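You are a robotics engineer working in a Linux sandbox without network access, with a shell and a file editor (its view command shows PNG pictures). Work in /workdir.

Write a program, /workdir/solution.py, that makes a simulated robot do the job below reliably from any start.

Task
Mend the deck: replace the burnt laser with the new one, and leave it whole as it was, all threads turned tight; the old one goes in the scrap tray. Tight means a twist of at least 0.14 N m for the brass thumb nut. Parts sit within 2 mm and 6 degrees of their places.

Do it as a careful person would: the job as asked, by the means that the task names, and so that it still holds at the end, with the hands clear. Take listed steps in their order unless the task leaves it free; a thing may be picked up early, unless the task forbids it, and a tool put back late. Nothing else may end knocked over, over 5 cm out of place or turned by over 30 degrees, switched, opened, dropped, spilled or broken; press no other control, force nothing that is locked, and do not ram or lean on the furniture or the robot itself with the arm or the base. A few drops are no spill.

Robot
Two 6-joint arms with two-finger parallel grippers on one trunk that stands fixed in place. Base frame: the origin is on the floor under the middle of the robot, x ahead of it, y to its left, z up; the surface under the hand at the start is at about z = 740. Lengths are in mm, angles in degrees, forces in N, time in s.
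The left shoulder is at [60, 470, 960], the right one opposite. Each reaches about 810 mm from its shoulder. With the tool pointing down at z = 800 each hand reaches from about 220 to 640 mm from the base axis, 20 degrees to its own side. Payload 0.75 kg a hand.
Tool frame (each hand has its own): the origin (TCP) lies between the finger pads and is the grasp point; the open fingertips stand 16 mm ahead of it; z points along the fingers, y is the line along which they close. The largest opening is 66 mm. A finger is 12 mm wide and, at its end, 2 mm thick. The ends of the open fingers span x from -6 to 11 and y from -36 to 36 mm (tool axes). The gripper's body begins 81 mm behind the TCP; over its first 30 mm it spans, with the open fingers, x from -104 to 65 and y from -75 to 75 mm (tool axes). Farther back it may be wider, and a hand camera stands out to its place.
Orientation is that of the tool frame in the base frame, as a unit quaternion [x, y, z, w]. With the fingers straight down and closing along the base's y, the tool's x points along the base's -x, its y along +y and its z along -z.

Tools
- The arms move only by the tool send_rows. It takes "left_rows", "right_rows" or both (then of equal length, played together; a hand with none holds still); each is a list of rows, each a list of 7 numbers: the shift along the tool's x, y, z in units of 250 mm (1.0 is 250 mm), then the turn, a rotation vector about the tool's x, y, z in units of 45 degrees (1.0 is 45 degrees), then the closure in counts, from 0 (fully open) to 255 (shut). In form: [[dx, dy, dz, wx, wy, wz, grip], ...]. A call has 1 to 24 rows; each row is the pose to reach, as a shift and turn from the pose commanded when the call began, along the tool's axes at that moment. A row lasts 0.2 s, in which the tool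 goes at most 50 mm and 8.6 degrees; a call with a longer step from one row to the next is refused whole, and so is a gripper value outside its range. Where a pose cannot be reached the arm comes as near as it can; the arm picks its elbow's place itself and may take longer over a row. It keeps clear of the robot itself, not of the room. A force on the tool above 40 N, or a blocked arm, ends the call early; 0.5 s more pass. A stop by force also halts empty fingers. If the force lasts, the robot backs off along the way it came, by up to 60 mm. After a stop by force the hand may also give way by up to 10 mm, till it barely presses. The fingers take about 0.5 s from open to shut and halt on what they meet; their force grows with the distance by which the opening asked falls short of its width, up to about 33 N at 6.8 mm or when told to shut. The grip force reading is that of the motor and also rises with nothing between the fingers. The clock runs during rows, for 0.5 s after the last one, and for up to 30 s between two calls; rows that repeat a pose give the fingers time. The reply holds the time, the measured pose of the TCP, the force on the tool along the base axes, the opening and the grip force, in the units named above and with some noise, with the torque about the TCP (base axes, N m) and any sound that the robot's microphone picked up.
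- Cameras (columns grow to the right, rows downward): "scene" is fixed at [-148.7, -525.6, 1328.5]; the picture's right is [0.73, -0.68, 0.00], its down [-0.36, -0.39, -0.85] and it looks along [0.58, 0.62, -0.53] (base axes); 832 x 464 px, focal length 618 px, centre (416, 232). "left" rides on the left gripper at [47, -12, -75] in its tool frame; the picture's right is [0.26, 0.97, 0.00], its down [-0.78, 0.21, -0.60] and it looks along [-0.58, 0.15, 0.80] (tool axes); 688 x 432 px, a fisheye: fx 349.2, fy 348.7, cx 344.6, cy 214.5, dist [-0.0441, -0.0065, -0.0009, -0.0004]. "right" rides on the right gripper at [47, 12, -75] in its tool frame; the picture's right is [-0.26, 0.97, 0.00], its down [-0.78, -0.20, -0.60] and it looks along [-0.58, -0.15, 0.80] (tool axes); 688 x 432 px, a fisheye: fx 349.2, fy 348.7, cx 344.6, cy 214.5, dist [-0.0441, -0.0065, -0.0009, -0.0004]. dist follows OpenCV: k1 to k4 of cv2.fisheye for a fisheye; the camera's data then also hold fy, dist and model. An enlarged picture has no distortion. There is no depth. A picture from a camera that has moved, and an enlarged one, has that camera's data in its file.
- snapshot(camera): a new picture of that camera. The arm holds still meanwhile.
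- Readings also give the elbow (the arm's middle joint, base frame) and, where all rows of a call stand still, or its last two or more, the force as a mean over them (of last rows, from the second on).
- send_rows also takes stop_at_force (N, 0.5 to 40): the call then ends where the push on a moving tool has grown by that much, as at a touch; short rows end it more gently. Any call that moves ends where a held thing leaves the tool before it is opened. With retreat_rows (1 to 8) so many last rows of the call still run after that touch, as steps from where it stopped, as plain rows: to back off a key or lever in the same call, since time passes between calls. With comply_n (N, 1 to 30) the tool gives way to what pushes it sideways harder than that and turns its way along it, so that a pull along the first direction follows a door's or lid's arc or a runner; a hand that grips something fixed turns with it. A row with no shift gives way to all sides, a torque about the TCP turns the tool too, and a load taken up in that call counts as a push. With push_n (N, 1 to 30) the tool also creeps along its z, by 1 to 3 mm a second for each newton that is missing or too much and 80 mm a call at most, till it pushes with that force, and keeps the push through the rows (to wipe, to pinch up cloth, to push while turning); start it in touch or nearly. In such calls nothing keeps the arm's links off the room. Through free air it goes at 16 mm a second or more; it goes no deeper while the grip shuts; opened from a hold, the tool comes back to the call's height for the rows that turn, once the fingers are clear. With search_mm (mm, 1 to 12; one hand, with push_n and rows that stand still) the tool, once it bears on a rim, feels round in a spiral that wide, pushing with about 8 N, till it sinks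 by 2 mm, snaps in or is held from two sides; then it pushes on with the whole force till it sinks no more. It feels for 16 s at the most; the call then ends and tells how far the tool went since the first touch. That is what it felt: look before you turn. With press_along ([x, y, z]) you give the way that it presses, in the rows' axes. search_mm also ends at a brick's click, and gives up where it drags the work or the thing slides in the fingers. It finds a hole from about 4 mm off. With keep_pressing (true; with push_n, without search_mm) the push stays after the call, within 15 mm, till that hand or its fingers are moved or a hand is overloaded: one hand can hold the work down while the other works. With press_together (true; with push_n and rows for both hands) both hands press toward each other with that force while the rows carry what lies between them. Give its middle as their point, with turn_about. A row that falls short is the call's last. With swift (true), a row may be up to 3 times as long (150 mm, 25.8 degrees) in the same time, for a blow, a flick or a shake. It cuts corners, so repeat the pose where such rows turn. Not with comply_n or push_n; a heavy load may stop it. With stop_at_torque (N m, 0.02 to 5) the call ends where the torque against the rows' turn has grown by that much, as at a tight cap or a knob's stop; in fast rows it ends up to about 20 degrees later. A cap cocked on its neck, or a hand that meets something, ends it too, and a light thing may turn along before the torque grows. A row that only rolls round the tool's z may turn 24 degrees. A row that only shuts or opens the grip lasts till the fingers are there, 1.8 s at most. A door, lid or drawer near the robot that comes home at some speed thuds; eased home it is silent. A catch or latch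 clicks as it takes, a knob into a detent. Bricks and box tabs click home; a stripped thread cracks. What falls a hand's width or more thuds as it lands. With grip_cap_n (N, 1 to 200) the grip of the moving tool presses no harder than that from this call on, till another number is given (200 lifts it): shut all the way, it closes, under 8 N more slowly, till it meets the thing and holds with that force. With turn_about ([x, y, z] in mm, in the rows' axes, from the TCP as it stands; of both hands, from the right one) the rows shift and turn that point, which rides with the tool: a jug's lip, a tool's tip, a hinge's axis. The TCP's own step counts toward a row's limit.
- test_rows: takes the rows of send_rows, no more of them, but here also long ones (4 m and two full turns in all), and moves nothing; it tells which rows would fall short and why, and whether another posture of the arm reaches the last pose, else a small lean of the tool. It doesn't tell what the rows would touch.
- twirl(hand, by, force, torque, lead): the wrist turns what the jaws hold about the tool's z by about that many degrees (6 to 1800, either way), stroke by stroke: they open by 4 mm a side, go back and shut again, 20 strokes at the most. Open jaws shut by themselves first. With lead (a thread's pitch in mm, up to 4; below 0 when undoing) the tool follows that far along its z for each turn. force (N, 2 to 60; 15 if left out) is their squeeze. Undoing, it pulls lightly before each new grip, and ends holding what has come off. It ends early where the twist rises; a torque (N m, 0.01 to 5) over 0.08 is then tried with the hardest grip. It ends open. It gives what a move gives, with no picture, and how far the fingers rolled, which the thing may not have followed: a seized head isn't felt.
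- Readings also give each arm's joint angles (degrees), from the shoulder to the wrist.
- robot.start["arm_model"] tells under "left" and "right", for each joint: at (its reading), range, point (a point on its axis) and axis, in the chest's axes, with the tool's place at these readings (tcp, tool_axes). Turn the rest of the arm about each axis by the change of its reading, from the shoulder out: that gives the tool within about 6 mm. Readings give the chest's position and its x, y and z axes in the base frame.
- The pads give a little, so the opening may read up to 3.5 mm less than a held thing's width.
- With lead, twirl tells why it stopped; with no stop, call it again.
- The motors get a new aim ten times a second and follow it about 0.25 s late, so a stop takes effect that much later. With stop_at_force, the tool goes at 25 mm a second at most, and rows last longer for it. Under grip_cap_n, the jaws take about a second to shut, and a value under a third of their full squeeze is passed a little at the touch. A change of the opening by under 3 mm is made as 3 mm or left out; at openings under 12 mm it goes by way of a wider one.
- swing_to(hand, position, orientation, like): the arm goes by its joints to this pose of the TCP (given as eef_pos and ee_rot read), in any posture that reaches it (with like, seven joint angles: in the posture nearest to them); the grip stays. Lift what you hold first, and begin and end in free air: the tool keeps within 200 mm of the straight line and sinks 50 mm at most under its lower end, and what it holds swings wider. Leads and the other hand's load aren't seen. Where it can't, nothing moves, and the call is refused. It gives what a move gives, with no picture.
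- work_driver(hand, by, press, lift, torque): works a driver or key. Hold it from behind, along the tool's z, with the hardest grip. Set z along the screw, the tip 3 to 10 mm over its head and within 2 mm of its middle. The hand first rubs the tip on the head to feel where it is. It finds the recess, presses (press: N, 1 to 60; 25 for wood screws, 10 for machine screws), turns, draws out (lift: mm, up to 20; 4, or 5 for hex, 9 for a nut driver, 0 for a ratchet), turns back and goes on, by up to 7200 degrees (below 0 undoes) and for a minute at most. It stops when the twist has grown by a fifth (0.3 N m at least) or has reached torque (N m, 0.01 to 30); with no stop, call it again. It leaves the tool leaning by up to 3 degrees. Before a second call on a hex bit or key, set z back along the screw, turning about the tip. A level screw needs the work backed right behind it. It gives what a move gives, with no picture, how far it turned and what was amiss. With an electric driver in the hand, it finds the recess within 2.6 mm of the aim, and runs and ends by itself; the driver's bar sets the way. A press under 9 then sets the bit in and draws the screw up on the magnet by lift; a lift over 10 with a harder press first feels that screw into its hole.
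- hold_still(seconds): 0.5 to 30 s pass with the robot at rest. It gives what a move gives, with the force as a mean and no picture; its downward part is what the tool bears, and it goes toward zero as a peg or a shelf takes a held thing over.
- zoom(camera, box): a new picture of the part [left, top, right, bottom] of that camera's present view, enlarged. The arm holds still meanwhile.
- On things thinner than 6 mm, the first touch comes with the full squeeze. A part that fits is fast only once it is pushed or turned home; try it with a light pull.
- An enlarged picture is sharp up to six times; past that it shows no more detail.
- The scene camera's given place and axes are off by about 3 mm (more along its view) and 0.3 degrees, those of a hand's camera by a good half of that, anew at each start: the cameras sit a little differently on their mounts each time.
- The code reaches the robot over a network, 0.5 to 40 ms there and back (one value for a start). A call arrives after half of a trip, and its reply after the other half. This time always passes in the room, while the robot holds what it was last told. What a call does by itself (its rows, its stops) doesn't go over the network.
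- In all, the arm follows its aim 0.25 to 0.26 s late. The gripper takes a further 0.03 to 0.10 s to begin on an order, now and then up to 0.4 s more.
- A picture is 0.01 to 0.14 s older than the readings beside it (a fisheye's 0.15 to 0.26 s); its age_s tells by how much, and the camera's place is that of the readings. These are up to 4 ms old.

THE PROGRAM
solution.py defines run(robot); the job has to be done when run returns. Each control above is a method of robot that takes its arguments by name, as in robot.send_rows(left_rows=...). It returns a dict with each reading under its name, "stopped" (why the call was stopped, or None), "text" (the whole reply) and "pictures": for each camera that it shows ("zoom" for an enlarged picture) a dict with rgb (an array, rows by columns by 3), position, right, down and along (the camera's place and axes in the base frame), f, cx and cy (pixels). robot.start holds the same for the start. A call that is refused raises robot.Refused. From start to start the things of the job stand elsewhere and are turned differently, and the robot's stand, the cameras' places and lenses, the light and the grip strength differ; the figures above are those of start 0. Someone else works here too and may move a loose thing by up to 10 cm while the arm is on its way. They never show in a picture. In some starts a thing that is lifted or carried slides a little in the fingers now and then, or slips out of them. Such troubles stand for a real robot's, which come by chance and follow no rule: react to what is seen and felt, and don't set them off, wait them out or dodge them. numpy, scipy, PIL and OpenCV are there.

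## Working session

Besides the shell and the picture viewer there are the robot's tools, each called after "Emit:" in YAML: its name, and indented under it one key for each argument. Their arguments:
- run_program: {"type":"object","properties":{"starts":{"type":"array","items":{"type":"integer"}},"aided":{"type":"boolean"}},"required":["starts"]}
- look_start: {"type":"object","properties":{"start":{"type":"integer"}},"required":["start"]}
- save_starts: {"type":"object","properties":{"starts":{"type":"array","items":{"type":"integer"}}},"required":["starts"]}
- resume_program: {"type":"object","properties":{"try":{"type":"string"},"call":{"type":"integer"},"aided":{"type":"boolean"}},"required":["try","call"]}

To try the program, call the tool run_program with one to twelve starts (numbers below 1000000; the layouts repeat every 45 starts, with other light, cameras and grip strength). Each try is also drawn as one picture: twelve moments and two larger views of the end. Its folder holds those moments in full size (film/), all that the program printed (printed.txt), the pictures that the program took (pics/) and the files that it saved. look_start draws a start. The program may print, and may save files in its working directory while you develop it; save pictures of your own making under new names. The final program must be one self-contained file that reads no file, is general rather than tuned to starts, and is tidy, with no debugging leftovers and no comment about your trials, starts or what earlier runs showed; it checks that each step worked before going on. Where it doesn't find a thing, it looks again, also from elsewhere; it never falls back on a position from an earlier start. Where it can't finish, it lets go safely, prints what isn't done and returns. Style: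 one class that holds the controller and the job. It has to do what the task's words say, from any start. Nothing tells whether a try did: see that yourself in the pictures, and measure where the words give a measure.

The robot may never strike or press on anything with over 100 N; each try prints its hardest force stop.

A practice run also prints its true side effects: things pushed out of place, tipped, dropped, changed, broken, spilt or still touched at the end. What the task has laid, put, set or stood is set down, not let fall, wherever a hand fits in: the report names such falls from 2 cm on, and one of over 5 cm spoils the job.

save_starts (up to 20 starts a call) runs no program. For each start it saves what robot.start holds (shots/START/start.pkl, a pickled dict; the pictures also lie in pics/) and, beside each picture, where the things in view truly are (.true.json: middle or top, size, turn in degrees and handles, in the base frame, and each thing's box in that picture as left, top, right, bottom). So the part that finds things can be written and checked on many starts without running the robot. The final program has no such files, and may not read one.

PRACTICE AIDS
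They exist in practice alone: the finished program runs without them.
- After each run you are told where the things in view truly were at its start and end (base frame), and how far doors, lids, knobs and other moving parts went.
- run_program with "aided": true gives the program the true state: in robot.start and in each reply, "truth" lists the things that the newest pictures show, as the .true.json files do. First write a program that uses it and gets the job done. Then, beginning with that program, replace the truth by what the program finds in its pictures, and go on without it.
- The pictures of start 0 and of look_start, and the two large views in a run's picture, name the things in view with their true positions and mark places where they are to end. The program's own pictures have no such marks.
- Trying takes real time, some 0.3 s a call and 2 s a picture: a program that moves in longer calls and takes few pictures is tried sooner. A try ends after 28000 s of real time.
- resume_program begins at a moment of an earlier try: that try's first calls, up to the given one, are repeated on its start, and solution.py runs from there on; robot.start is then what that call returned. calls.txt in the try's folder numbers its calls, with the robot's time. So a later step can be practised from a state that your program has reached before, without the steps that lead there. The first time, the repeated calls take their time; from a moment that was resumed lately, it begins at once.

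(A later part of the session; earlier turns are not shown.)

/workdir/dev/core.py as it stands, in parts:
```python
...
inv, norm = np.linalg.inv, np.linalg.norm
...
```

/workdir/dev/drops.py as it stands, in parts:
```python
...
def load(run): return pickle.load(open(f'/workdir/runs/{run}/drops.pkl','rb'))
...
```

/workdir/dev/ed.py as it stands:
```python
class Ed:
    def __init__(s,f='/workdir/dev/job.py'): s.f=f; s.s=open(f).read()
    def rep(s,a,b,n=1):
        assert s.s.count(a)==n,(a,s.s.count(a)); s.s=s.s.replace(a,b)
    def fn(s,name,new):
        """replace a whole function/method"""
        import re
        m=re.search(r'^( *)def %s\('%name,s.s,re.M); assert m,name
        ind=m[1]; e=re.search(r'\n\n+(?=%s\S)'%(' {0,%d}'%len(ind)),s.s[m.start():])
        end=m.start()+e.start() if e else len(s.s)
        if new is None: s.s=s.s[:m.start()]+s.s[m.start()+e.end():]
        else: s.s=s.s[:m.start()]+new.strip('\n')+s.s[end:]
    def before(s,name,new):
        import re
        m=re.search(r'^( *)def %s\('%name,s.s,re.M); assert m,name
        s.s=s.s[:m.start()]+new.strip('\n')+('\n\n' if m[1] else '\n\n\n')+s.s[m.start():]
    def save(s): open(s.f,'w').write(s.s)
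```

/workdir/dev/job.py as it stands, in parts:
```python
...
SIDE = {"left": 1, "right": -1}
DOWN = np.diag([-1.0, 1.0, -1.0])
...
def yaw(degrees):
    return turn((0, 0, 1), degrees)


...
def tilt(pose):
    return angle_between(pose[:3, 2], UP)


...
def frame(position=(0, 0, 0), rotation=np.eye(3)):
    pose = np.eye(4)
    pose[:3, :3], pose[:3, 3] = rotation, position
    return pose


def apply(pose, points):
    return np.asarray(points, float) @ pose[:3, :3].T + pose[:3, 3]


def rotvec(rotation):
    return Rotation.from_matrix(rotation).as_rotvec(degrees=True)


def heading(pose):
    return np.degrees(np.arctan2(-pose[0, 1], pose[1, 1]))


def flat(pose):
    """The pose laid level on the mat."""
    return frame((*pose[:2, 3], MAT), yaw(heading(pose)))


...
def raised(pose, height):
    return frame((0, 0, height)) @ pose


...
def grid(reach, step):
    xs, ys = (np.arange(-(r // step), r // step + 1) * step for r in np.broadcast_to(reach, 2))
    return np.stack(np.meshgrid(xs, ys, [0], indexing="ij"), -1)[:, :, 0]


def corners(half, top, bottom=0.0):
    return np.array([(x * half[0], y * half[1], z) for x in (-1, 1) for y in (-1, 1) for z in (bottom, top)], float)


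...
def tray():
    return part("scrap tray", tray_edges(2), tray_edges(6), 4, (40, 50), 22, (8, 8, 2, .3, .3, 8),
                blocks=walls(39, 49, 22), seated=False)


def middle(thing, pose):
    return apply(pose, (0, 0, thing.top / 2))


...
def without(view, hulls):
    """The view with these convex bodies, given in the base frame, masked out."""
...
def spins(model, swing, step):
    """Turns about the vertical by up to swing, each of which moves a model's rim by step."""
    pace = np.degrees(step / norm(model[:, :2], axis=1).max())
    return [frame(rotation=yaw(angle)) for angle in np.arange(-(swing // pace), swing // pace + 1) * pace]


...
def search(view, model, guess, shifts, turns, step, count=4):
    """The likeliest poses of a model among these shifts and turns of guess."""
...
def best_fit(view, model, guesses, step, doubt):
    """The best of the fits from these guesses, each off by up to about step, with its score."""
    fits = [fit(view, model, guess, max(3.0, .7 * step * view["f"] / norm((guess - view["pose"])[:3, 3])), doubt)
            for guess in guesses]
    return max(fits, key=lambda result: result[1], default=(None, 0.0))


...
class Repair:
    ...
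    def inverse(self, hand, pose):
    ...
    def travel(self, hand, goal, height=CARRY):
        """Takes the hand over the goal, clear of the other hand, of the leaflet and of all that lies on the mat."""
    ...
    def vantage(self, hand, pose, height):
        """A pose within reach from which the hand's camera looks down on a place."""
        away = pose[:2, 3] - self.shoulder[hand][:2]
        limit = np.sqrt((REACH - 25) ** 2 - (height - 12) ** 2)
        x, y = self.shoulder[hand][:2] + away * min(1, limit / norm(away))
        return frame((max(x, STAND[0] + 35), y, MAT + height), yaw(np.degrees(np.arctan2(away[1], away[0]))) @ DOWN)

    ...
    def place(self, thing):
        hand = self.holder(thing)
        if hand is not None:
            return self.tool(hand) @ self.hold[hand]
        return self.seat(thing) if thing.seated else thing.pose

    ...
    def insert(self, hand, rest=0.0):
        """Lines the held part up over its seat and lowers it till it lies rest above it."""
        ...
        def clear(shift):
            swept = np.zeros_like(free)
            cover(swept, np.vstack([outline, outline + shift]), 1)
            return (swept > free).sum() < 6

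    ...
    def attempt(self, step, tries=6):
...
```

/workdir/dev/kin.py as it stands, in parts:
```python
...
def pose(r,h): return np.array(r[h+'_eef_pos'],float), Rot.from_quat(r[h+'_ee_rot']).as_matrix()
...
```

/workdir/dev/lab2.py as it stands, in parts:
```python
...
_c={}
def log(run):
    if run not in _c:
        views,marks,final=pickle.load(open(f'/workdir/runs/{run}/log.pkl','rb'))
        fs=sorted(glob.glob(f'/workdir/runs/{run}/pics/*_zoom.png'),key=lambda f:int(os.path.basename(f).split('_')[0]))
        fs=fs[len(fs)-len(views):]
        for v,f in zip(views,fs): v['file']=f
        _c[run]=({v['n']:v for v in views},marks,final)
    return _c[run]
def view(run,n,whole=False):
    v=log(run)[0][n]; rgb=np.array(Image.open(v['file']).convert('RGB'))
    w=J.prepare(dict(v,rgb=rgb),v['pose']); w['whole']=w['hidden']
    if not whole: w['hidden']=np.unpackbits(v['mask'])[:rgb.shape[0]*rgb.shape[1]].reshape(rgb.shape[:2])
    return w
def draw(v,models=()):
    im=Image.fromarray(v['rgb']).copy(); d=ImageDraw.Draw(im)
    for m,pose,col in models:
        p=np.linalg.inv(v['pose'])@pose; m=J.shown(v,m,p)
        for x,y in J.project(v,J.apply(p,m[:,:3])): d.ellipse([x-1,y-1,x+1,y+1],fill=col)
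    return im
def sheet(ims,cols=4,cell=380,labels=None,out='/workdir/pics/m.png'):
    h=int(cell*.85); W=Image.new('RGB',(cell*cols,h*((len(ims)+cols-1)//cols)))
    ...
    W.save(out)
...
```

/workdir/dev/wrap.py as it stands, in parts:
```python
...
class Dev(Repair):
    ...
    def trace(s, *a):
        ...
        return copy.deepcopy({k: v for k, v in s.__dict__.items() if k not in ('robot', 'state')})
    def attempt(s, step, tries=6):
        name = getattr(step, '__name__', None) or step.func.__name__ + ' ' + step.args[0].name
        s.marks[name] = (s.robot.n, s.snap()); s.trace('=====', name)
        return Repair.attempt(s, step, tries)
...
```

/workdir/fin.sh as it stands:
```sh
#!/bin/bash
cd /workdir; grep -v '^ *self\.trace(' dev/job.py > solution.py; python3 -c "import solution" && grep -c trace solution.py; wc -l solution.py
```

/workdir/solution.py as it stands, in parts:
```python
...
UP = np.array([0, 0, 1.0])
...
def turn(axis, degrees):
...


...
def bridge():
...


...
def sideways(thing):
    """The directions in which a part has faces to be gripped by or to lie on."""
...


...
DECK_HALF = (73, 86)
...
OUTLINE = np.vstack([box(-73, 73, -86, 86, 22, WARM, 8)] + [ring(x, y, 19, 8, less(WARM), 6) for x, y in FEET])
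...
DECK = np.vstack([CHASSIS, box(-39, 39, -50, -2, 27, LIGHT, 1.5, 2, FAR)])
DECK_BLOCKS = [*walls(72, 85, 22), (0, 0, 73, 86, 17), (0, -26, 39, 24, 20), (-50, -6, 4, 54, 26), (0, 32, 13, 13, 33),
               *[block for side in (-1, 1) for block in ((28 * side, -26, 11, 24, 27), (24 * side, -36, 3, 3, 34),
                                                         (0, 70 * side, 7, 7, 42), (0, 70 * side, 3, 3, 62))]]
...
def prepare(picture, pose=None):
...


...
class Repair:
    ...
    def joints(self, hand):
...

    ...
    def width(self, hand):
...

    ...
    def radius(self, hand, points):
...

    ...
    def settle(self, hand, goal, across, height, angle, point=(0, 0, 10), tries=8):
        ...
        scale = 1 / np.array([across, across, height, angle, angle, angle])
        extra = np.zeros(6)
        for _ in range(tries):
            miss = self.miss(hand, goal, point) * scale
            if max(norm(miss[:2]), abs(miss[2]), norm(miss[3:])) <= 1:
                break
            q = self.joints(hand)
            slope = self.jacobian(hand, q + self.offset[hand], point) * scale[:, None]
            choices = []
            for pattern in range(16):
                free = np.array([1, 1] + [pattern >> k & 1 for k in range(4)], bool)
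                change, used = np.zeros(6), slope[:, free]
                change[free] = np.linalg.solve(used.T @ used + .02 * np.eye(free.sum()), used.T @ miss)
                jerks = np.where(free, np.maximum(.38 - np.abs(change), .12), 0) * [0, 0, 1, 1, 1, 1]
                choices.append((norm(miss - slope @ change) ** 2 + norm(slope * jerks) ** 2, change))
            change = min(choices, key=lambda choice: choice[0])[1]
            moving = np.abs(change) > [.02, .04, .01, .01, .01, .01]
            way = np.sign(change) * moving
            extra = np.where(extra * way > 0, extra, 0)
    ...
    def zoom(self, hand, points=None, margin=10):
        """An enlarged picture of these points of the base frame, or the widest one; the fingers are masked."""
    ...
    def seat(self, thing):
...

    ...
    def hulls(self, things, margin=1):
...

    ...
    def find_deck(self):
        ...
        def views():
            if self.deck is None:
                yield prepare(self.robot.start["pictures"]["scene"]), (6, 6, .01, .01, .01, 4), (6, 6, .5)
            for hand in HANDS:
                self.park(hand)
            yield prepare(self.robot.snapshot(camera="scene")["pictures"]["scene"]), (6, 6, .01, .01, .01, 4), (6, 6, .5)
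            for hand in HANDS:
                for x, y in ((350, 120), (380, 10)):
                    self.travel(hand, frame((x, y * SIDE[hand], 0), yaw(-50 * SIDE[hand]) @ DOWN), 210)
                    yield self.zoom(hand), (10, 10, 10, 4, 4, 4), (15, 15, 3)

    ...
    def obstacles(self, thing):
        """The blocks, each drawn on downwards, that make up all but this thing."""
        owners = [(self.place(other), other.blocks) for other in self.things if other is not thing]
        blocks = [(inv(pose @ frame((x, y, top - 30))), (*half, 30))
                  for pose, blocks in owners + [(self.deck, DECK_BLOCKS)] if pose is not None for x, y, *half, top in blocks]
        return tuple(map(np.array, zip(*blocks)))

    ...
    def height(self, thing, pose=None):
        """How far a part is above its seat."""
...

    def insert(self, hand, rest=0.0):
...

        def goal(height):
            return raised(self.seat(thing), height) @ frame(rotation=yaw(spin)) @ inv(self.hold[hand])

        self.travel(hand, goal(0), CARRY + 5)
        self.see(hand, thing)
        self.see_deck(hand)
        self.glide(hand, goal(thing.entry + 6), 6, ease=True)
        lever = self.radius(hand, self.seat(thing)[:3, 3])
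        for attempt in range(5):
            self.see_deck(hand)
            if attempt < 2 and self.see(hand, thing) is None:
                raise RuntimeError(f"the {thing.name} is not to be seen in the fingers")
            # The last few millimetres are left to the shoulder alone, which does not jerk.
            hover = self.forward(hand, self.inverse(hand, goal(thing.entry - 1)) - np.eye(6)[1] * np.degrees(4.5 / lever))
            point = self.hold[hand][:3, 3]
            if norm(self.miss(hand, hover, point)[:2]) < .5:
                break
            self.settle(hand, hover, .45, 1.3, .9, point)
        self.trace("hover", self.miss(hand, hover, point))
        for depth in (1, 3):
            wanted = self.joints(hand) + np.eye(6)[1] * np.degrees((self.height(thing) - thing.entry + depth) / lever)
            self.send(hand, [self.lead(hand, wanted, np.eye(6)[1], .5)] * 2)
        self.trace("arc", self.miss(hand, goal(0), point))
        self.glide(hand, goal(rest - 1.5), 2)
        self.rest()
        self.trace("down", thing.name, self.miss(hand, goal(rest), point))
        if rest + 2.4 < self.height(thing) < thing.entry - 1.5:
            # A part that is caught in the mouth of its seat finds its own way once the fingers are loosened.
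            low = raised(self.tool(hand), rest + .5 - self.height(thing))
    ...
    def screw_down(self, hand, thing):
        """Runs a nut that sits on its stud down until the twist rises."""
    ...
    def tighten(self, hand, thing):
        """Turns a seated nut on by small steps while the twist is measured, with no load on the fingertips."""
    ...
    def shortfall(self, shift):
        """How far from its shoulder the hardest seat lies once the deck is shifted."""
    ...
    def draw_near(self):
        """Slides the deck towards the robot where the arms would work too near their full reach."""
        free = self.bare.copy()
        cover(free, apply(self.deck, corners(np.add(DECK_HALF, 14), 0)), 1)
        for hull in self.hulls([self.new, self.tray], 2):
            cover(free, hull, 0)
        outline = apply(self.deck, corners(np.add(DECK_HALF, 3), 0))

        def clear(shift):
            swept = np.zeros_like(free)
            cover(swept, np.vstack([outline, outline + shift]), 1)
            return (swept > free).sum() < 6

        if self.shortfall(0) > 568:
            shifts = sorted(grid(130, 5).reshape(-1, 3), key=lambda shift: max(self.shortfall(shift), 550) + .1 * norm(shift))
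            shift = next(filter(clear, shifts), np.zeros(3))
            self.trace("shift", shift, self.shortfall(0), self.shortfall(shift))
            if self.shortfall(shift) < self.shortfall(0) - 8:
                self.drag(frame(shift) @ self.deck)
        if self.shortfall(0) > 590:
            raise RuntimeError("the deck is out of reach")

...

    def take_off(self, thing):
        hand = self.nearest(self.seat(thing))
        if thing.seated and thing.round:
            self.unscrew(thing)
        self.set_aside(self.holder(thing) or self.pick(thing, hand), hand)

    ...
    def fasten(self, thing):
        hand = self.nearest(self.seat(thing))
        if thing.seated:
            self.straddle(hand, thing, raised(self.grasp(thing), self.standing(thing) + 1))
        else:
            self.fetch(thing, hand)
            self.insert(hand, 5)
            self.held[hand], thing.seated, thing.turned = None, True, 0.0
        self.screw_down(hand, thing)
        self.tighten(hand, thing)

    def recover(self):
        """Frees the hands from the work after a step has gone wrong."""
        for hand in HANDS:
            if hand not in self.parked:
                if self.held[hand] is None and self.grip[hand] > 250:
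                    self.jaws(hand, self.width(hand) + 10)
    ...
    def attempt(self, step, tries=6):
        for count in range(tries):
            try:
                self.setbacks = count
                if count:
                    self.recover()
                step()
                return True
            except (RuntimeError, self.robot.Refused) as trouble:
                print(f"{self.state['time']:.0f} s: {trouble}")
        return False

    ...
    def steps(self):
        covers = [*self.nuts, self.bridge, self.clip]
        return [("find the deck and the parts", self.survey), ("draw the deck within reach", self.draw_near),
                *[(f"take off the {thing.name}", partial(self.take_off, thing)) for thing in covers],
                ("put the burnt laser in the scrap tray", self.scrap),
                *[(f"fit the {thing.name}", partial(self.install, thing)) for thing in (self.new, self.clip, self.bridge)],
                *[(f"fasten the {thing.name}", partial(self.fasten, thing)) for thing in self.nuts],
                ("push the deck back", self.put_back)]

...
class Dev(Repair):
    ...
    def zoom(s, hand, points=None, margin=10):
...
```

```bash
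cd /workdir && grep -n "scrap\|scan\|shift\|recover" runs/056_start98/trace.txt | cut -c1-170 | head -24; echo; grep -n -A12 "recover" runs/056_start106/trace.txt | sed 's/\.0\b//g' | cut -c1-330 | head -8;  grep -n "clip" runs/056_start106/trace.txt | cut -c1-150 | sed -n 5,14p
```

```text
6:  14.3 #12 scan scrap tray 1413 0.53 [507.79  66.75 747.64] -22.79
7:  14.3 #12 scan new laser 3709 0.58 [ 484.15 -318.12  749.44] 61.04
13:  31.9 #22 shift [-55 -60   0] 640.31 559.03
117: 302.1 #219 ===== scrap
135: 350.2 #260 see scrap tray 0.37 [-1.61 10.66 -0.08] [-0.   -0.   -3.99]
136: 350.2 #260 !!!!! recover []
137: 358.5 #266 scan scrap tray 864 0.22 [493.14  38.29 748.06] -26.8
138: 363.1 #269 scan scrap tray 1391 0.31 [521.45  58.55 747.99] 152.95
139: 371.2 #273 scan scrap tray 1040 0.62 [491.06  65.17 748.27] 62.73
140: 374.3 #276 see scrap tray 0.44 [  5.83 -24.54  -0.05] [0.   0.   0.24]
141: 374.3 #276 !!!!! recover []
142: 380.1 #281 scan scrap tray 976 0.13 [494.45  20.02 748.  ] -176.81
143: 384.9 #284 scan scrap tray 1414 0.29 [520.57  59.55 747.96] 153.12
144: 392.9 #288 scan scrap tray 1044 0.61 [490.81  65.59 747.76] -117.13
145: 396.0 #291 see scrap tray 0.36 [-5.3   2.95 -0.02] [-0.01 -0.    1.09]
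146: 396.0 #291 !!!!! recover []
147: 401.9 #296 scan scrap tray 992 0.12 [491.7   19.91 748.02] 176.31
148: 406.6 #299 scan scrap tray 1411 0.29 [520.67  59.69 747.98] -27.03
149: 414.6 #303 scan scrap tray 1038 0.62 [490.92  65.72 747.74] -117.18
150: 417.7 #306 see scrap tray 0.37 [-5.42 24.53 -0.04] [ 0.   -0.    0.92]
151: 417.7 #306 !!!!! recover []
152: 423.6 #311 scan scrap tray 975 0.11 [491.29  19.91 748.02] -4.32
153: 428.3 #314 scan scrap tray 1419 0.26 [524.75  57.81 748.  ] 152.78
154: 436.2 #318 scan scrap tray 1037 0.62 [490.93  65.37 747.73] -117.19

165: 442.9 #329 !!!!! recover []
166- 458.3 #341 examine clip [ 315.87 -152.78  763.  ] 0.3 [ 333.46 -123.29  771.62] 54.49 gap 8.81 -4.09
167- 505.1 #354 examine clip [324.  -93.5 768. ] 0.75 [326.51 -88.69 755.89] 3.16 gap 13 0.07
168- 505.1 #354 grasp clip [(65, 'left', np.float64(7)), (10, 'right', np.float64(3))]
169- 528.4 #357 see clip 0.8 [ 0.1   0.52 -1.08] [-0.18  0.15 -0.6 ]
170- 531.3 #360 see clip 0.72 [ 0.2  -0.05 -0.9 ] [0.24 0.26 0.01]
171- 534.6 #363 settle 2 [-0.29 -0.73 -1.37 -0.55  0.19  0.07]
172- 535.8 #364 clasp clip 57.6
114: 299.6 #221 spot clip (array([ 315., -155.]), np.float64(89.8103990501748), np.float64(7.951916163545323e-15), np.float64(12.101049070308656))
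115: 306.7 #224 put clip [-0.82 -2.09 -0.31 -0.45  0.3   0.01]
116: 310.3 #228 see clip 0.84 [ 0.13  0.36 -0.2 ] [-0.46 -0.04 -0.03]
161: 433.8 #322 ===== install clip
162: 433.8 #322 grasp clip [(92, 'left', np.float64(32.0)), (0, 'right', np.float64(0.0))]
163: 439.8 #326 see clip 0.82 [-0.2  -0.41  0.6 ] [-0.34 -0.42 -0.18]
164: 442.9 #329 see clip 0.0 0 0
166: 458.3 #341 examine clip [ 315.87 -152.78  763.  ] 0.3 [ 333.46 -123.29  771.62] 54.49 gap 8.81 -4.09
167: 505.1 #354 examine clip [324.  -93.5 768. ] 0.75 [326.51 -88.69 755.89] 3.16 gap 13.0 0.07
168: 505.1 #354 grasp clip [(65, 'left', np.float64(7.0)), (10, 'right', np.float64(3.0))]
```

```bash
cd /workdir && python3 - <<'E'
import sys; sys.path.insert(0,'dev')
import lab2, job as J, numpy as np
r='056_start98'; t=J.tray(); P=J.frame((505,77,748),J.yaw(64+90))
ims=[lab2.draw(lab2.view(r,n),[(t.edges,P,(0,255,0))]) for n in (12,260,266,269,273,276)]
lab2.sheet(ims,3,480,[12,260,266,269,273,276])
E
sed -n 117,135p runs/056_start98/trace.txt | cut -c1-140 | grep -v "est\|settle"
```

```text
 302.1 #219 ===== scrap
 302.1 #219 grasp burnt laser [(38, 'right', np.float64(0.0))]
 306.6 #223 deck right 8 0.7 [-0.02 -0.04 -0.06] [-0.11 -0.13 -0.23]
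 309.1 #226 deck right 8 0.65 [-0.16 -0.41 -0.13] [ 0.04 -0.04  0.02]
 311.9 #228 clasp burnt laser 30.8
 314.2 #231 see burnt laser 0.8 [0.15 0.29 0.16] [ 0.71  0.19 -0.06]
 316.5 #234 spot burnt laser (array([360.,  25.]), np.float64(0.629589370430724), np.float64(7.419427774939787e-15), np.float64(5.3755195947
 321.9 #237 put burnt laser [ 0.61  1.67  0.77  0.49 -0.15 -0.23]
 325.4 #241 see burnt laser 0.82 [ 0.29  0.36 -0.23] [ 1.19 -0.    0.1 ]
 325.4 #241 grasp burnt laser [(0, 'left', np.float64(1.0)), (82, 'right', np.float64(5.0))]
 336.2 #246 see burnt laser 0.84 [ 8.73 -2.81 -1.74] [-1.11  1.31 -0.13]
 339.1 #249 see burnt laser 0.83 [2.26 2.05 0.39] [0.03 0.29 0.29]
 343.3 #253 clasp burnt laser 30.8
 345.7 #256 see burnt laser 0.82 [0.46 0.22 0.03] [-0.09 -0.09  0.03]
 350.2 #260 see scrap tray 0.37 [-1.61 10.66 -0.08] [-0.   -0.   -3.99]
```

View /workdir/pics/m.png

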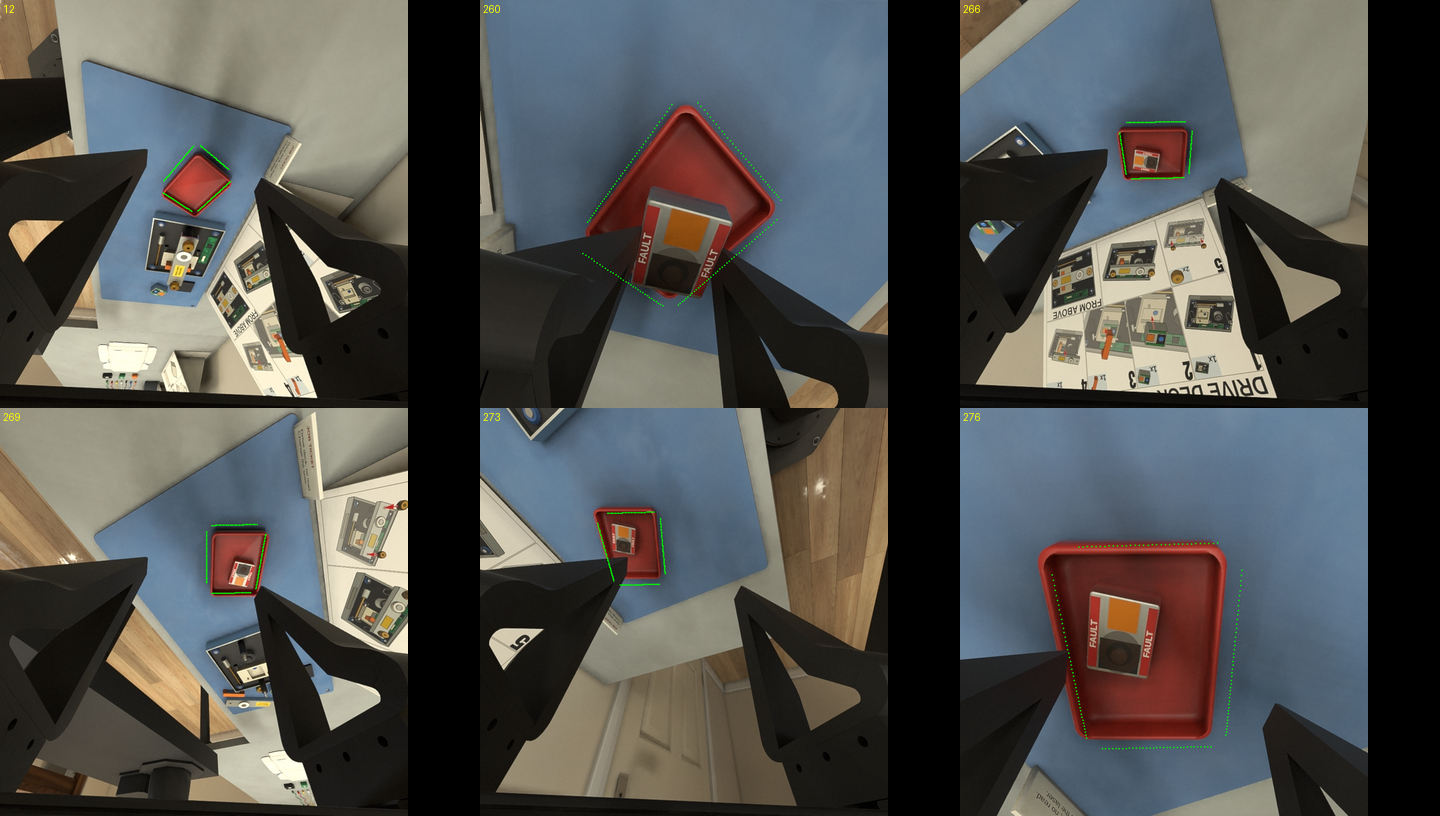

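```bash
cd /workdir && python3 - <<'E'
import sys,glob,json,collections,pickle; sys.path.insert(0,'dev')
c=collections.defaultdict(collections.Counter)
for f in glob.glob('shots/*/pics/*scene.true.json'):
    j=json.load(open(f)); j=j if isinstance(j,list) else next(v for v in j.values() if isinstance(v,list))
    for t in j:
        if 'size' in t and 'box' not in t['name']: c[t['name']][tuple(t['size'])]+=1
for k,v in c.items(): print(k,v.most_common(6))
import lab2, job as J, numpy as np
from job import *
np.set_printoptions(precision=1,suppress=True)
r='056_start98'; t=J.tray(); P=J.frame((505,77,748),J.yaw(64+90))
for n in (12,260,266,269,273,276,291):
    v=lab2.view(r,n)
    for doubt in (t.doubt,(8,8,10,.3,.3,8),(8,8,10,3,3,8)):
        p,s=best_fit(v,t.edges,search(v,t.rough,P,grid(20,4),spins(t.rough,30,4),4)+[P],4,doubt); print(n,round(s,2),(p-P)[:3,3],rotvec((inv(P)@p)[:3,:3]),end=' | ')
    print()
print(lab2.log(r)[2]['offset'],lab2.log(r)[2]['bias'])
E
grep -h "scrap tray" runs/0[345]*/trace.txt | awk '$3=="see"{print $6}' | sort -n | tr '\n' ' '; echo;  grep -h "scan scrap tray" runs/0[345]*/trace.txt | awk '{print $7}' | sort -n | tr '\n' ' '; sed -n 1,12p runs/056_start98/trace.txt | cut -c1-170
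```

```text
new laser [((38.0, 32.0, 17.0), 47)]
clamp bridge [((164.0, 34.0, 16.0), 47)]
laser clip [((14.0, 58.0, 13.0), 47)]
brass thumb nut [((22.0, 22.0, 14.0), 94)]
burnt laser [((38.0, 32.0, 17.0), 47)]
scrap tray [((90.0, 70.0), 47), ((100.0, 80.0, 22.0), 47)]
drive deck chassis [((172.0, 146.0, 62.0), 47)]
blue job tray [((600.0, 300.0, 54.0), 47)]
leaflet [((420.0, 193.0, 265.0), 46)]
12 0.58 [  3.2 -13.5  -0.5] [-0.  -0.  -0.6] | 12 0.84 [  3.6 -16.7  -8.5] [ 0.   0.  -0.5] | 12 0.85 [  3.6 -17.2  -9.2] [ 1.   0.5 -0.6] | 
260 0.57 [-0.6  3.3  0.1] [ 0.  -0.  -0.8] | 260 0.73 [ -1.1   2.8 -13.1] [-0.  -0.  -0.8] | 260 0.73 [ -0.4   2.6 -11.7] [-0.1  0.7 -0.8] | 
266 0.6 [-0.3 -6.3 -0.6] [ 0.   0.  -0.1] | 266 0.61 [ 0.2 -6.7 -1.5] [ 0.  -0.  -0.3] | 266 0.64 [ 2.6 -7.9 -2.6] [-0.9 -1.3 -2.3] | 
269 0.74 [ 2.5 -8.4 -0.8] [ 0.   0.  -0.7] | 269 0.81 [  1.4 -11.9  -5.1] [-0.  -0.  -1.5] | 269 0.84 [  1.5 -11.4  -4.8] [-2.  -0.3 -1.2] | 
273 0.54 [ 2.4 -9.   0. ] [ 0.  -0.  -1.1] | 273 0.88 [  4.1  -8.6 -10.2] [ 0. -0. -1.] | 273 0.88 [  4.   -8.6 -10.3] [ 0.7 -0.3 -1.1] | 
276 0.67 [ 5.3 -4.5 -6. ] [ 0.1  0.  -1.4] | 276 0.73 [ 5.5 -3.4 -8. ] [ 0.  -0.  -1.4] | 276 0.82 [ 5.2 -4.8 -4.9] [ 3.  -0.6 -1.1] | 
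291 0.69 [ 5.5 -4.4 -6.2] [ 0.1 -0.  -1.3] | 291 0.74 [ 5.6 -4.1 -6.9] [-0.  -0.  -1.4] | 291 0.83 [ 5.5 -4.6 -5.2] [ 2.8 -0.4 -1. ] | 
{'left': array([-0.9,  1.2, -1.3,  1.4, -1.8,  0.7]), 'right': array([-0.7, -0.3,  0.6,  1.8,  1.3,  0.4])} [[-0.3  0.8 -0.7  1.3 -2.   1.6]
 [-0.7 -0.4  0.8  1.7  1.   0.4]]
0.36 0.37 0.37 0.4 0.43 0.44 0.61 0.74 0.78 0.82 0.83 0.84 0.86 0.87 0.87 0.87 0.87 0.88 0.88 0.88 0.88 0.88 0.88 0.88 0.88 0.88 0.88 0.88 0.89 0.89 0.89 0.89 0.89 0.89 0.89 0.89 0.89 0.89 0.89 0.89 0.89 0.89 0.89 0.9 0.9 
0.11 0.12 0.12 0.13 0.22 0.26 0.29 0.29 0.29 0.31 0.5 0.51 0.53 0.56 0.6 0.6 0.61 0.62 0.62 0.62 0.62 0.62 0.65 0.65 0.68 0.68 0.68 0.68 0.68 0.69 0.69 0.69 0.69 0.69 0.7 0.7 0.7 0.7 0.7 0.7 0.7 0.7 0.7 0.7 0.71 0.71 0.71 0.71 0.72 0.72 0.72 0.72 0.73 0.73 0.73 0.73 0.74 0.76 0.76 0.77    0.0 #0 ===== survey
   0.0 #0 find deck 0.51 [509.12 -96.36 748.  ] -0.24
   7.2 #6 calibrate left 0.86 [ 2.76 -0.76 -2.69]
  10.6 #9 deck left 115 0.55 [-3.69 14.49 -3.22] [0.48 2.15 1.75]
  10.6 #9     est [509.25 -94.7 ] -0.24 true [] [-0.93  1.16 -1.28  1.39 -1.79  0.72]
  14.3 #12 scan scrap tray 1413 0.53 [507.79  66.75 747.64] -22.79
  14.3 #12 scan new laser 3709 0.58 [ 484.15 -318.12  749.44] 61.04
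  24.0 #16 calibrate right 0.79 [ 0.28 -0.34 -0.88]
  27.4 #19 deck right 115 0.72 [14.8  11.15  0.07] [-0.08 -1.69  0.77]
  27.4 #19     est [515.16 -89.85] -0.17 true [] [-0.61 -0.05  0.37  1.14  0.73  0.01]
  31.9 #22 leaflet 122.84
  31.9 #22 ===== draw_near
```

```bash
cd /workdir && python3 - <<'E'
import sys; sys.path.insert(0,'dev')
import lab2, job as J
V=lab2.log('056_start106')[0]
for n in (326,357): print(n,J.heading(V[n]['places']['clip']))
E
awk '/===== fasten left/{f=1} f' runs/056_start112/trace.txt | grep -v " est " | cut -c1-130 | sed -n 6,48p; echo; awk '/===== install new/{f=1} f' runs/056_start104/trace.txt | grep -v " est " | cut -c1-130 | head -16
```

```text
326 -90.22378452742245
357 95.47863953852384
 611.9 #507 clasp left nut 20.7
 614.2 #510 see left nut 0.68 [-0.72 -0.07  0.03] [ 0.05 -0.04  0.  ]
 618.0 #514 see left nut 0.63 [0.02 0.03 0.09] [ 0.02 -0.04  0.  ]
 618.0 #515 deck right 8 0.78 [ 1.37  0.62 -0.78] [ 0.26 -0.13 -0.49]
 620.7 #518 deck right 8 0.79 [ 0.34 -0.19 -0.08] [-0.01 -0.07  0.08]
 620.7 #519 see left nut 0.62 [ 0.02  0.01 -0.  ] [ 0.03 -0.05  0.  ]
 626.6 #527 settle 7 [ 0.49 -0.03  0.49 -0.12 -0.07 -0.14]
 627.6 #529 deck right 8 0.78 [-0.12 -0.04  0.17] [-0.   -0.08  0.1 ]
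 627.6 #530 see left nut 0.63 [0.01 0.02 0.04] [ 0.03 -0.04  0.  ]
 627.6 #530 hover [ 0.04 -0.09  0.51 -0.15 -0.11 -0.04]
 629.6 #532 arc [-0.79 -0.85 -9.18 -0.55  0.31  0.15]
 631.7 #534 down left nut [-1.58 -0.78 -3.34 -0.47  0.56 -0.  ]
 631.7 #534 !!!!! recover []
 634.4 #539 see left nut 0.62 [-0.    0.01 -0.  ] [ 0.02 -0.02  0.  ]
 634.4 #540 deck right 8 0.78 [-0.25  0.04  0.17] [-0.08 -0.04 -0.09]
 637.1 #543 deck right 8 0.79 [ 0.02 -0.11 -0.33] [0.05 0.01 0.1 ]
 637.1 #544 see left nut 0.63 [0.01 0.   0.01] [ 0.02 -0.04  0.  ]
 640.2 #548 settle 4 [ 0.06 -0.35  0.31 -0.37  0.08  0.16]
 641.2 #550 deck right 8 0.77 [0.07 0.3  0.27] [ 0.07 -0.03 -0.15]
 641.2 #551 see left nut 0.64 [0.01 0.01 0.02] [ 0.01 -0.03  0.  ]
 641.2 #551 hover [ 0.19 -0.17  0.72 -0.4   0.01  0.01]
 643.2 #553 arc [-1.14 -1.04 -9.48 -0.81  0.44  0.03]
 645.5 #555 down left nut [-1.59 -0.13 -3.45 -0.24  0.18  0.33]
 645.5 #555 !!!!! recover []
 648.2 #560 see left nut 0.63 [-0.    0.01  0.01] [ 0.02 -0.    0.  ]
 648.2 #561 deck right 8 0.78 [ 0.05 -0.42  0.16] [-0.17 -0.02  0.13]
 650.9 #564 deck right 8 0.78 [ 0.22  0.32 -0.15] [ 0.11 -0.07 -0.02]
 650.9 #565 see left nut 0.61 [ 0.01 -0.01 -0.05] [ 0.02 -0.03  0.  ]
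 656.8 #573 settle 7 [ 0.09  1.37  0.29  0.32 -0.07  0.1 ]
 657.8 #575 deck right 8 0.78 [-0.21 -0.08 -0.09] [0.03 0.05 0.01]
 657.8 #576 see left nut 0.63 [0.01 0.01 0.01] [ 0.02 -0.03  0.  ]
 659.4 #578 settle 2 [-0.24  0.35 -0.99  0.09  0.1   0.1 ]
 660.4 #580 deck right 8 0.79 [ 0.15 -0.09 -0.13] [-0.07  0.06 -0.05]
 660.4 #580 hover [ 0.12  0.08 -0.89  0.1   0.23  0.05]
 662.3 #582 arc [ 0.79  0.72 -8.53  0.17  0.01  0.06]
 664.4 #584 down left nut [-0.84 -0.55 -0.22 -0.23  0.43 -0.22]
 665.4 #585 clasp left nut 20.7
 666.4 #586 stroke 34.46 20.7 0.04 79.66 False
 671.8 #590 see left nut 0.73 [0.73 0.2  0.5 ] [ 0.02 -0.02  0.  ]
 672.6 #591 settle 1 [-0.16  0.26 -1.22  0.38 -0.4  -0.12]
 673.7 #592 clasp left nut 20.4
 678.0 #593 stroke 369.77 20.4 0.03 78.69 False
 683.6 #597 see left nut 0.72 [-0.61  0.05  0.36] [-0.   -0.03 -0.  ]

 334.6 #242 ===== install new laser
 334.6 #242 grasp new laser [(38, 'right', np.float64(1.0))]
 344.4 #247 see new laser 0.81 [ 1.12 -0.45  0.2 ] [-0.14  0.21  0.29]
 347.0 #250 see new laser 0.79 [-0.53  0.11  0.37] [0.03 0.23 0.03]
 353.1 #257 settle 5 [-0.02  0.44  3.8   0.82 -0.58  0.09]
 353.1 #257 !!!!! recover []
 354.8 #259 grasp new laser [(47, 'right', np.float64(1.0))]
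 357.4 #263 see new laser 0.81 [ 0.67  0.04 -0.26] [-0.   -0.28 -0.08]
 360.0 #266 see new laser 0.79 [-0.52 -0.22  0.28] [0.03 0.22 0.06]
 364.0 #270 settle 3 [ 0.18  0.2   0.23  0.16 -0.15  0.  ]
 365.6 #271 clasp new laser 30.8
 368.0 #274 see new laser 0.79 [ 0.94  0.06 -0.  ] [ 0.04  0.79 -0.02]
 370.4 #277 spot new laser (array([300., -77.]), np.float64(-34.689742965877606), np.float64(4.146270610332375e-14), np.float64(0.
 376.3 #280 put new laser [-0.34 -0.6  -0.69 -0.34  0.25  0.3 ]
 379.8 #284 see new laser 0.79 [-0.23  0.05 -0.82] [ 0.17 -0.06  0.04]
 379.8 #284 grasp new laser [(2, 'left', np.float64(1.0)), (79, 'right', np.float64(1.0))]
```

```bash
cd /workdir && python3 - <<'E'
import sys; sys.path.insert(0,'dev')
from ed import Ed
e=Ed()
e.rep("(8, 8, 2, .3, .3, 8)","(8, 8, 8, 1, 1, 8)")
e.rep("frame(raised(flat(self.tray.pose), 4)[:3, 3])","frame(raised(self.tray.pose, 4)[:3, 3])")
e.fn('gaze','''    def perch(self, hand, pose, height):
        """Takes a hand to a lookout; an empty one opens wide, so that its fingers hide little."""
        if self.held[hand] is None:
            self.grip[hand] = 0.0
        self.travel(hand, pose, height)

    def gaze(self, hand, point, height, swing=0):
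        """Takes a hand to where its camera sees a point, from the shoulder's side or swung round from it."""
        rotation = yaw(self.inverse(hand, frame(point, DOWN))[0] + swing)
        spot = self.vantage(hand, frame(point - 55 * rotation[:, 0]), height)[:3, 3]
        self.perch(hand, frame(spot, rotation @ DOWN), height)
''')
e.rep('''            self.grip[hand] = 0.0
            self.travel(hand, pose, 200)
''','''            self.perch(hand, pose, 200)
''')
e.rep("self.travel(hand, frame((x, y * SIDE[hand], 0), yaw(-50 * SIDE[hand]) @ DOWN), 210)","self.perch(hand, frame((x, y * SIDE[hand], 0), yaw(-50 * SIDE[hand]) @ DOWN), 210)")
e.rep('''        thing.near = middle(thing, self.place(thing))
''','''        thing.near, thing.bearing = middle(thing, self.place(thing)), self.place(thing)[:3, 0]
''')
e.rep('''            raise RuntimeError(f"the {thing.name} is not to be seen")
        thing.pose = pose

    def misplace''','''            raise RuntimeError(f"the {thing.name} is not to be seen")
        # The clip looks the same from both ends; it is taken to have turned the lesser way.
        thing.pose = pose @ frame(rotation=yaw(180 * (thing is self.clip and pose[:3, 0] @ thing.bearing < 0)))

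    def misplace''')
e.rep("pose=None, near=None, **","pose=None, near=None, bearing=None, **")
e.rep("def attempt(self, step, tries=6):","def attempt(self, step, tries=8):")
e.save()
E
sed -i 's/def attempt(s, step, tries=6)/def attempt(s, step, tries=8)/' dev/wrap.py
cat > dev/t6.py <<'E'
import sys,glob,re; sys.path.insert(0,'/workdir/dev')
import lab2, job as J, numpy as np
from job import *
np.set_printoptions(precision=1,suppress=True)
t=J.tray(); out=[]
for f in sorted(glob.glob('/workdir/runs/0[345]*/trace.txt')):
    r=f.split('/')[-2]
    for l in open(f):
        m=re.search(r'#(\d+) see scrap tray (\S+)',l)
        if m:
            try: v=lab2.view(r,int(m[1])); g=v['places']['scrap tray']
            except Exception as e: continue
            if v['held']: v=without(v,[apply(v['places'][v['held']],corners((17,20),17))])
            p,s=best_fit(v,t.edges,search(v,t.rough,g,grid(20,4),spins(t.rough,30,4),4)+[g],4,t.doubt)
            out.append((float(m[2]),round(s,2),round(p[2,3]-748,1),round(tilt(p),1))); break
    lab2._c.clear()
print(' '.join('%.2f>%.2f z%.0f t%.0f,'%o for o in out))
E
python3 dev/t6.py
```

```text
0.87>0.88 z-1 t0, 0.89>0.89 z0 t0, 0.61>0.66 z-4 t0, 0.83>0.83 z-5 t0, 0.88>0.77 z-4 t0, 0.89>0.89 z-2 t0, 0.89>0.84 z-5 t0, 0.88>0.88 z-2 t0, 0.88>0.88 z-1 t0, 0.74>0.78 z-5 t0, 0.88>0.88 z-3 t0, 0.89>0.90 z-1 t0, 0.88>0.79 z-4 t0, 0.89>0.89 z0 t0, 0.90>0.90 z-1 t0, 0.86>0.88 z-2 t0, 0.87>0.87 z-3 t0, 0.89>0.89 z-0 t0, 0.88>0.88 z-2 t0, 0.84>0.85 z0 t0, 0.89>0.89 z-1 t0, 0.90>0.90 z-0 t0, 0.89>0.89 z-1 t0, 0.89>0.89 z0 t0, 0.89>0.89 z-2 t0, 0.89>0.89 z-1 t0, 0.78>0.80 z-4 t0, 0.88>0.88 z-2 t0, 0.89>0.89 z-2 t0, 0.89>0.81 z-5 t0, 0.88>0.88 z-1 t0, 0.88>0.88 z-1 t0, 0.88>0.88 z-1 t0, 0.89>0.89 z-2 t0, 0.87>0.87 z-3 t0, 0.89>0.89 z-0 t0, 0.82>0.82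 z-1 t0, 0.87>0.87 z-0 t0, 0.37>0.83 z-12 t0,
```

```bash
cd /workdir && python3 - <<'E'
import sys; sys.path.insert(0,'dev')
from ed import Ed
e=Ed()
e.rep("frame(raised(self.tray.pose, 4)[:3, 3])","frame(raised(self.tray.pose, 5.5)[:3, 3])")
e.rep("for hull in self.hulls([self.new, self.tray], 2):","for hull in self.hulls([thing for thing in self.things if not thing.seated], 2):")
e.rep('''    def take_off(self, thing):
''','''    def take_off(self, thing):
        if thing.seated and self.bridge.seated and self.shortfall(0) > 590:
            self.draw_near()
''')
e.rep('''        self.screw_down(hand, thing)
        self.tighten(hand, thing)
''','''        try:
            self.screw_down(hand, thing)
        except RuntimeError:
            if self.width(hand) < 12 and thing.turned < 500:  # the fingers have met a bare stud
                self.misplace(thing)
            raise
        self.tighten(hand, thing)
''')
e.rep("except (RuntimeError, self.robot.Refused) as trouble:","except (RuntimeError, ValueError, self.robot.Refused) as trouble:")
e.save()
E
./fin.sh; awk 'length>120{print FILENAME":"NR": "$0}' solution.py
cat > dev/unused.py <<'E'
import ast,re,sys
src=open('/workdir/solution.py').read(); t=ast.parse(src)
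for f in ast.walk(t):
    if isinstance(f,ast.FunctionDef):
        st={n.id for n in ast.walk(f) if isinstance(n,ast.Name) and isinstance(n.ctx,ast.Store)}|{a.arg for a in f.args.args}
        ld={n.id for n in ast.walk(f) if isinstance(n,ast.Name) and isinstance(n.ctx,ast.Load)}
        u=st-ld-{'_','self'}
        if u: print('unused in',f.name,u)
        if len(re.findall(r'\b%s\b'%f.name,src))<2: print('never called',f.name)
for n in t.body:
    if isinstance(n,ast.Assign):
        for x in ast.walk(n.targets[0]):
            if isinstance(x,ast.Name) and len(re.findall(r'\b%s\b'%x.id,src))<2: print('unused const',x.id)
    if isinstance(n,(ast.Import,ast.ImportFrom)):
        for a in n.names:
            if len(re.findall(r'\b%s\b'%(a.asname or a.name),src))<2: print('unused import',a.name)
for a in set(re.findall(r'self\.(\w+)',src)):
    if len(re.findall(r'\b%s\b'%a,src))<2: print('attr',a)
E
python3 dev/unused.py
```

```text
3
1595 solution.py
solution.py:429:     """For each turn (rows) and shift of guess: how much of a model's edges the picture bears out, and how much shows."""
solution.py:471:     return dict(view, smooth=cv2.merge([np.where(warm > 0, np.minimum(warm, .45) * own, np.maximum(warm, -.3)), green, light]))
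solution.py:497:         best, jitter = turns[order[0]], Rotation.from_rotvec(random.normal(0, spread, (10, 3)), degrees=True).as_matrix()
solution.py:636:                 tipped = frame(apply(pose, (0, 0, 10)), turn(axis, lean) @ pose[:3, :3]) @ frame((0, 0, -10 - abs(lean) / 12))
solution.py:887:         looks = [(8, 3, 4, (5, 5, 5, 1, 1, 2), .45)] * (hand in self.sighted) + [(115, 30, 5, (10, 10, 10, 4, 4, 4), .5)]
solution.py:892:             guesses = search(view, OUTLINE, self.deck, grid(reach, step), spins(OUTLINE, swing, step), step) + [self.deck]
solution.py:926:         view = without(self.zoom(hand), self.hulls(self.things, 3) + [apply(self.deck, corners(np.add(DECK_HALF, 3), 32))])
solution.py:960:             yield prepare(self.robot.snapshot(camera="scene")["pictures"]["scene"]), (6, 6, .01, .01, .01, 4), (6, 6, .5)
solution.py:1077:         for turns, face in [(0, -UP), (2, UP)] + [(1, side) for side in sideways(thing) if abs(side[:2]) @ thing.half < 20]:
solution.py:1090:                   for pose, blocks in owners + [(self.deck, DECK_BLOCKS)] if pose is not None for x, y, *half, top in blocks]
solution.py:1112:                         + self.random.uniform(0, 10 * self.setbacks), pose) for crowding, cost, pose in crowded if crowding < 60]
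solution.py:1280:             hover = self.forward(hand, self.inverse(hand, goal(thing.entry - 1)) - np.eye(6)[1] * np.degrees(4.5 / lever))
solution.py:1470:             shifts = sorted(grid(130, 5).reshape(-1, 3), key=lambda shift: max(self.shortfall(shift), 550) + .1 * norm(shift))
solution.py:1515:         if np.any(np.abs(middle(self.burnt, inv(self.tray.pose) @ self.burnt.pose)[:2]) > np.subtract(self.tray.half, 10)):
solution.py:1581:                 *[(f"fit the {thing.name}", partial(self.install, thing)) for thing in (self.new, self.clip, self.bridge)],
never called run
never called __init__
```

```bash
cd /workdir && python3 - <<'E'
import sys; sys.path.insert(0,'dev')
from ed import Ed
e=Ed()
e.rep('"""For each turn (rows) and shift of guess: how much of a model\'s edges the picture bears out, and how much shows."""','"""For each turn (rows) and shift of guess: the length of a model\'s edges that is borne out, and that shows."""')
e.rep('''    return dict(view, smooth=cv2.merge([np.where(warm > 0, np.minimum(warm, .45) * own, np.maximum(warm, -.3)), green, light]))''','''    warm = np.where(warm > 0, np.minimum(warm, .45) * own, np.maximum(warm, -.3))
    return dict(view, smooth=cv2.merge([warm, green, light]))''')
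e.rep('''        best, jitter = turns[order[0]], Rotation.from_rotvec(random.normal(0, spread, (10, 3)), degrees=True).as_matrix()
''','''        best = turns[order[0]]
        jitter = Rotation.from_rotvec(random.normal(0, spread, (10, 3)), degrees=True).as_matrix()
''')
e.rep('''                tipped = frame(apply(pose, (0, 0, 10)), turn(axis, lean) @ pose[:3, :3]) @ frame((0, 0, -10 - abs(lean) / 12))
''','''                tip = frame(apply(pose, (0, 0, 10)), turn(axis, lean) @ pose[:3, :3])
                tipped = tip @ frame((0, 0, -10 - abs(lean) / 12))
''')
e.rep('''        looks = [(8, 3, 4, (5, 5, 5, 1, 1, 2), .45)] * (hand in self.sighted) + [(115, 30, 5, (10, 10, 10, 4, 4, 4), .5)]
        for reach, swing, step, doubt, least in looks:
''','''        narrow, wide = (8, 3, 4, (5, 5, 5, 1, 1, 2), .45), (115, 30, 5, (10, 10, 10, 4, 4, 4), .5)
        for reach, swing, step, doubt, least in (narrow, wide) if hand in self.sighted else (wide,):
''')
e.rep('''spins(OUTLINE, swing, step), step) + [self.deck]
            pose, score = best_fit(view, DECK, guesses, step + 3, doubt)''','''spins(OUTLINE, swing, step), step)
            pose, score = best_fit(view, DECK, guesses + [self.deck], step + 3, doubt)''')
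e.rep('''        view = without(self.zoom(hand), self.hulls(self.things, 3) + [apply(self.deck, corners(np.add(DECK_HALF, 3), 32))])
''','''        view = self.zoom(hand)
        view = without(view, self.hulls(self.things, 3) + [apply(self.deck, corners(np.add(DECK_HALF, 3), 32))])
''')
e.rep('''            if self.deck is None:
                yield prepare(self.robot.start["pictures"]["scene"]), (6, 6, .01, .01, .01, 4), (6, 6, .5)
''','''            level = (6, 6, .01, .01, .01, 4)
            if self.deck is None:
                yield prepare(self.robot.start["pictures"]["scene"]), level, (6, 6, .5)
''')
e.rep('''["pictures"]["scene"]), (6, 6, .01, .01, .01, 4), (6, 6, .5)''','''["pictures"]["scene"]), level, (6, 6, .5)''')
e.rep('''        choices = []
        for turns, face in [(0, -UP), (2, UP)] + [(1, side) for side in sideways(thing) if abs(side[:2]) @ thing.half < 20]:
''','''        choices, flanks = [], [(1, side) for side in sideways(thing) if abs(side[:2]) @ thing.half < 20]
        for turns, face in [(0, -UP), (2, UP), *flanks]:
''')
e.rep('''        blocks = [(inv(pose @ frame((x, y, top - 30))), (*half, 30))
                  for pose, blocks in owners + [(self.deck, DECK_BLOCKS)] if pose is not None for x, y, *half, top in blocks]
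''','''        owners.append((self.deck, DECK_BLOCKS))
        blocks = [(inv(pose @ frame((x, y, top - 30))), (*half, 30))
                  for pose, blocks in owners if pose is not None for x, y, *half, top in blocks]
''')
e.rep('''                        + self.random.uniform(0, 10 * self.setbacks), pose) for crowding, cost, pose in crowded if crowding < 60]
''','''                        + self.random.uniform(0, 10 * self.setbacks), pose)
                       for crowding, cost, pose in crowded if crowding < 60]
''')
e.rep('''        lever = self.radius(hand, self.seat(thing)[:3, 3])
''','''        dip = np.eye(6)[1] * np.degrees(1 / self.radius(hand, self.seat(thing)[:3, 3]))  # lowers the part by 1 mm
''')
e.rep("- np.eye(6)[1] * np.degrees(4.5 / lever))","- 4.5 * dip)")
e.rep("wanted = self.joints(hand) + np.eye(6)[1] * np.degrees((self.height(thing) - thing.entry + depth) / lever)","wanted = self.joints(hand) + (self.height(thing) - thing.entry + depth) * dip")
e.rep('''            shifts = sorted(grid(130, 5).reshape(-1, 3), key=lambda shift: max(self.shortfall(shift), 550) + .1 * norm(shift))
''','''            shifts = sorted(grid(130, 5).reshape(-1, 3),
                            key=lambda shift: max(self.shortfall(shift), 550) + .1 * norm(shift))
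''')
e.rep('''        if np.any(np.abs(middle(self.burnt, inv(self.tray.pose) @ self.burnt.pose)[:2]) > np.subtract(self.tray.half, 10)):
''','''        off_centre = np.abs(middle(self.burnt, inv(self.tray.pose) @ self.burnt.pose)[:2])
        if np.any(off_centre + 10 > self.tray.half):
''')
e.rep('''        covers = [*self.nuts, self.bridge, self.clip]
''','''        covers, fittings = (*self.nuts, self.bridge, self.clip), (self.new, self.clip, self.bridge)
''')
e.rep("partial(self.install, thing)) for thing in (self.new, self.clip, self.bridge)],","partial(self.install, thing)) for thing in fittings],")
e.save()
E
./fin.sh; awk 'length>120{print FILENAME":"NR": "$0}' solution.py; python3 dev/unused.py; python3 - <<'E'
import symtable,builtins,sys
sys.path.insert(0,'/workdir'); import solution
def walk(t):
    for s in t.get_symbols():
        if s.is_global() and s.is_referenced() and not hasattr(solution,s.get_name()) and not hasattr(builtins,s.get_name()): print('undefined',s.get_name(),t.get_name())
    for c in t.get_children(): walk(c)
walk(symtable.symtable(open('/workdir/solution.py').read(),'s','exec'))
E
cp solution.py dev/final_a.py
```

```text
3
1604 solution.py
never called run
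never called __init__
undefined a top
undefined b top
undefined x top
undefined y top
undefined side top
undefined block top
```

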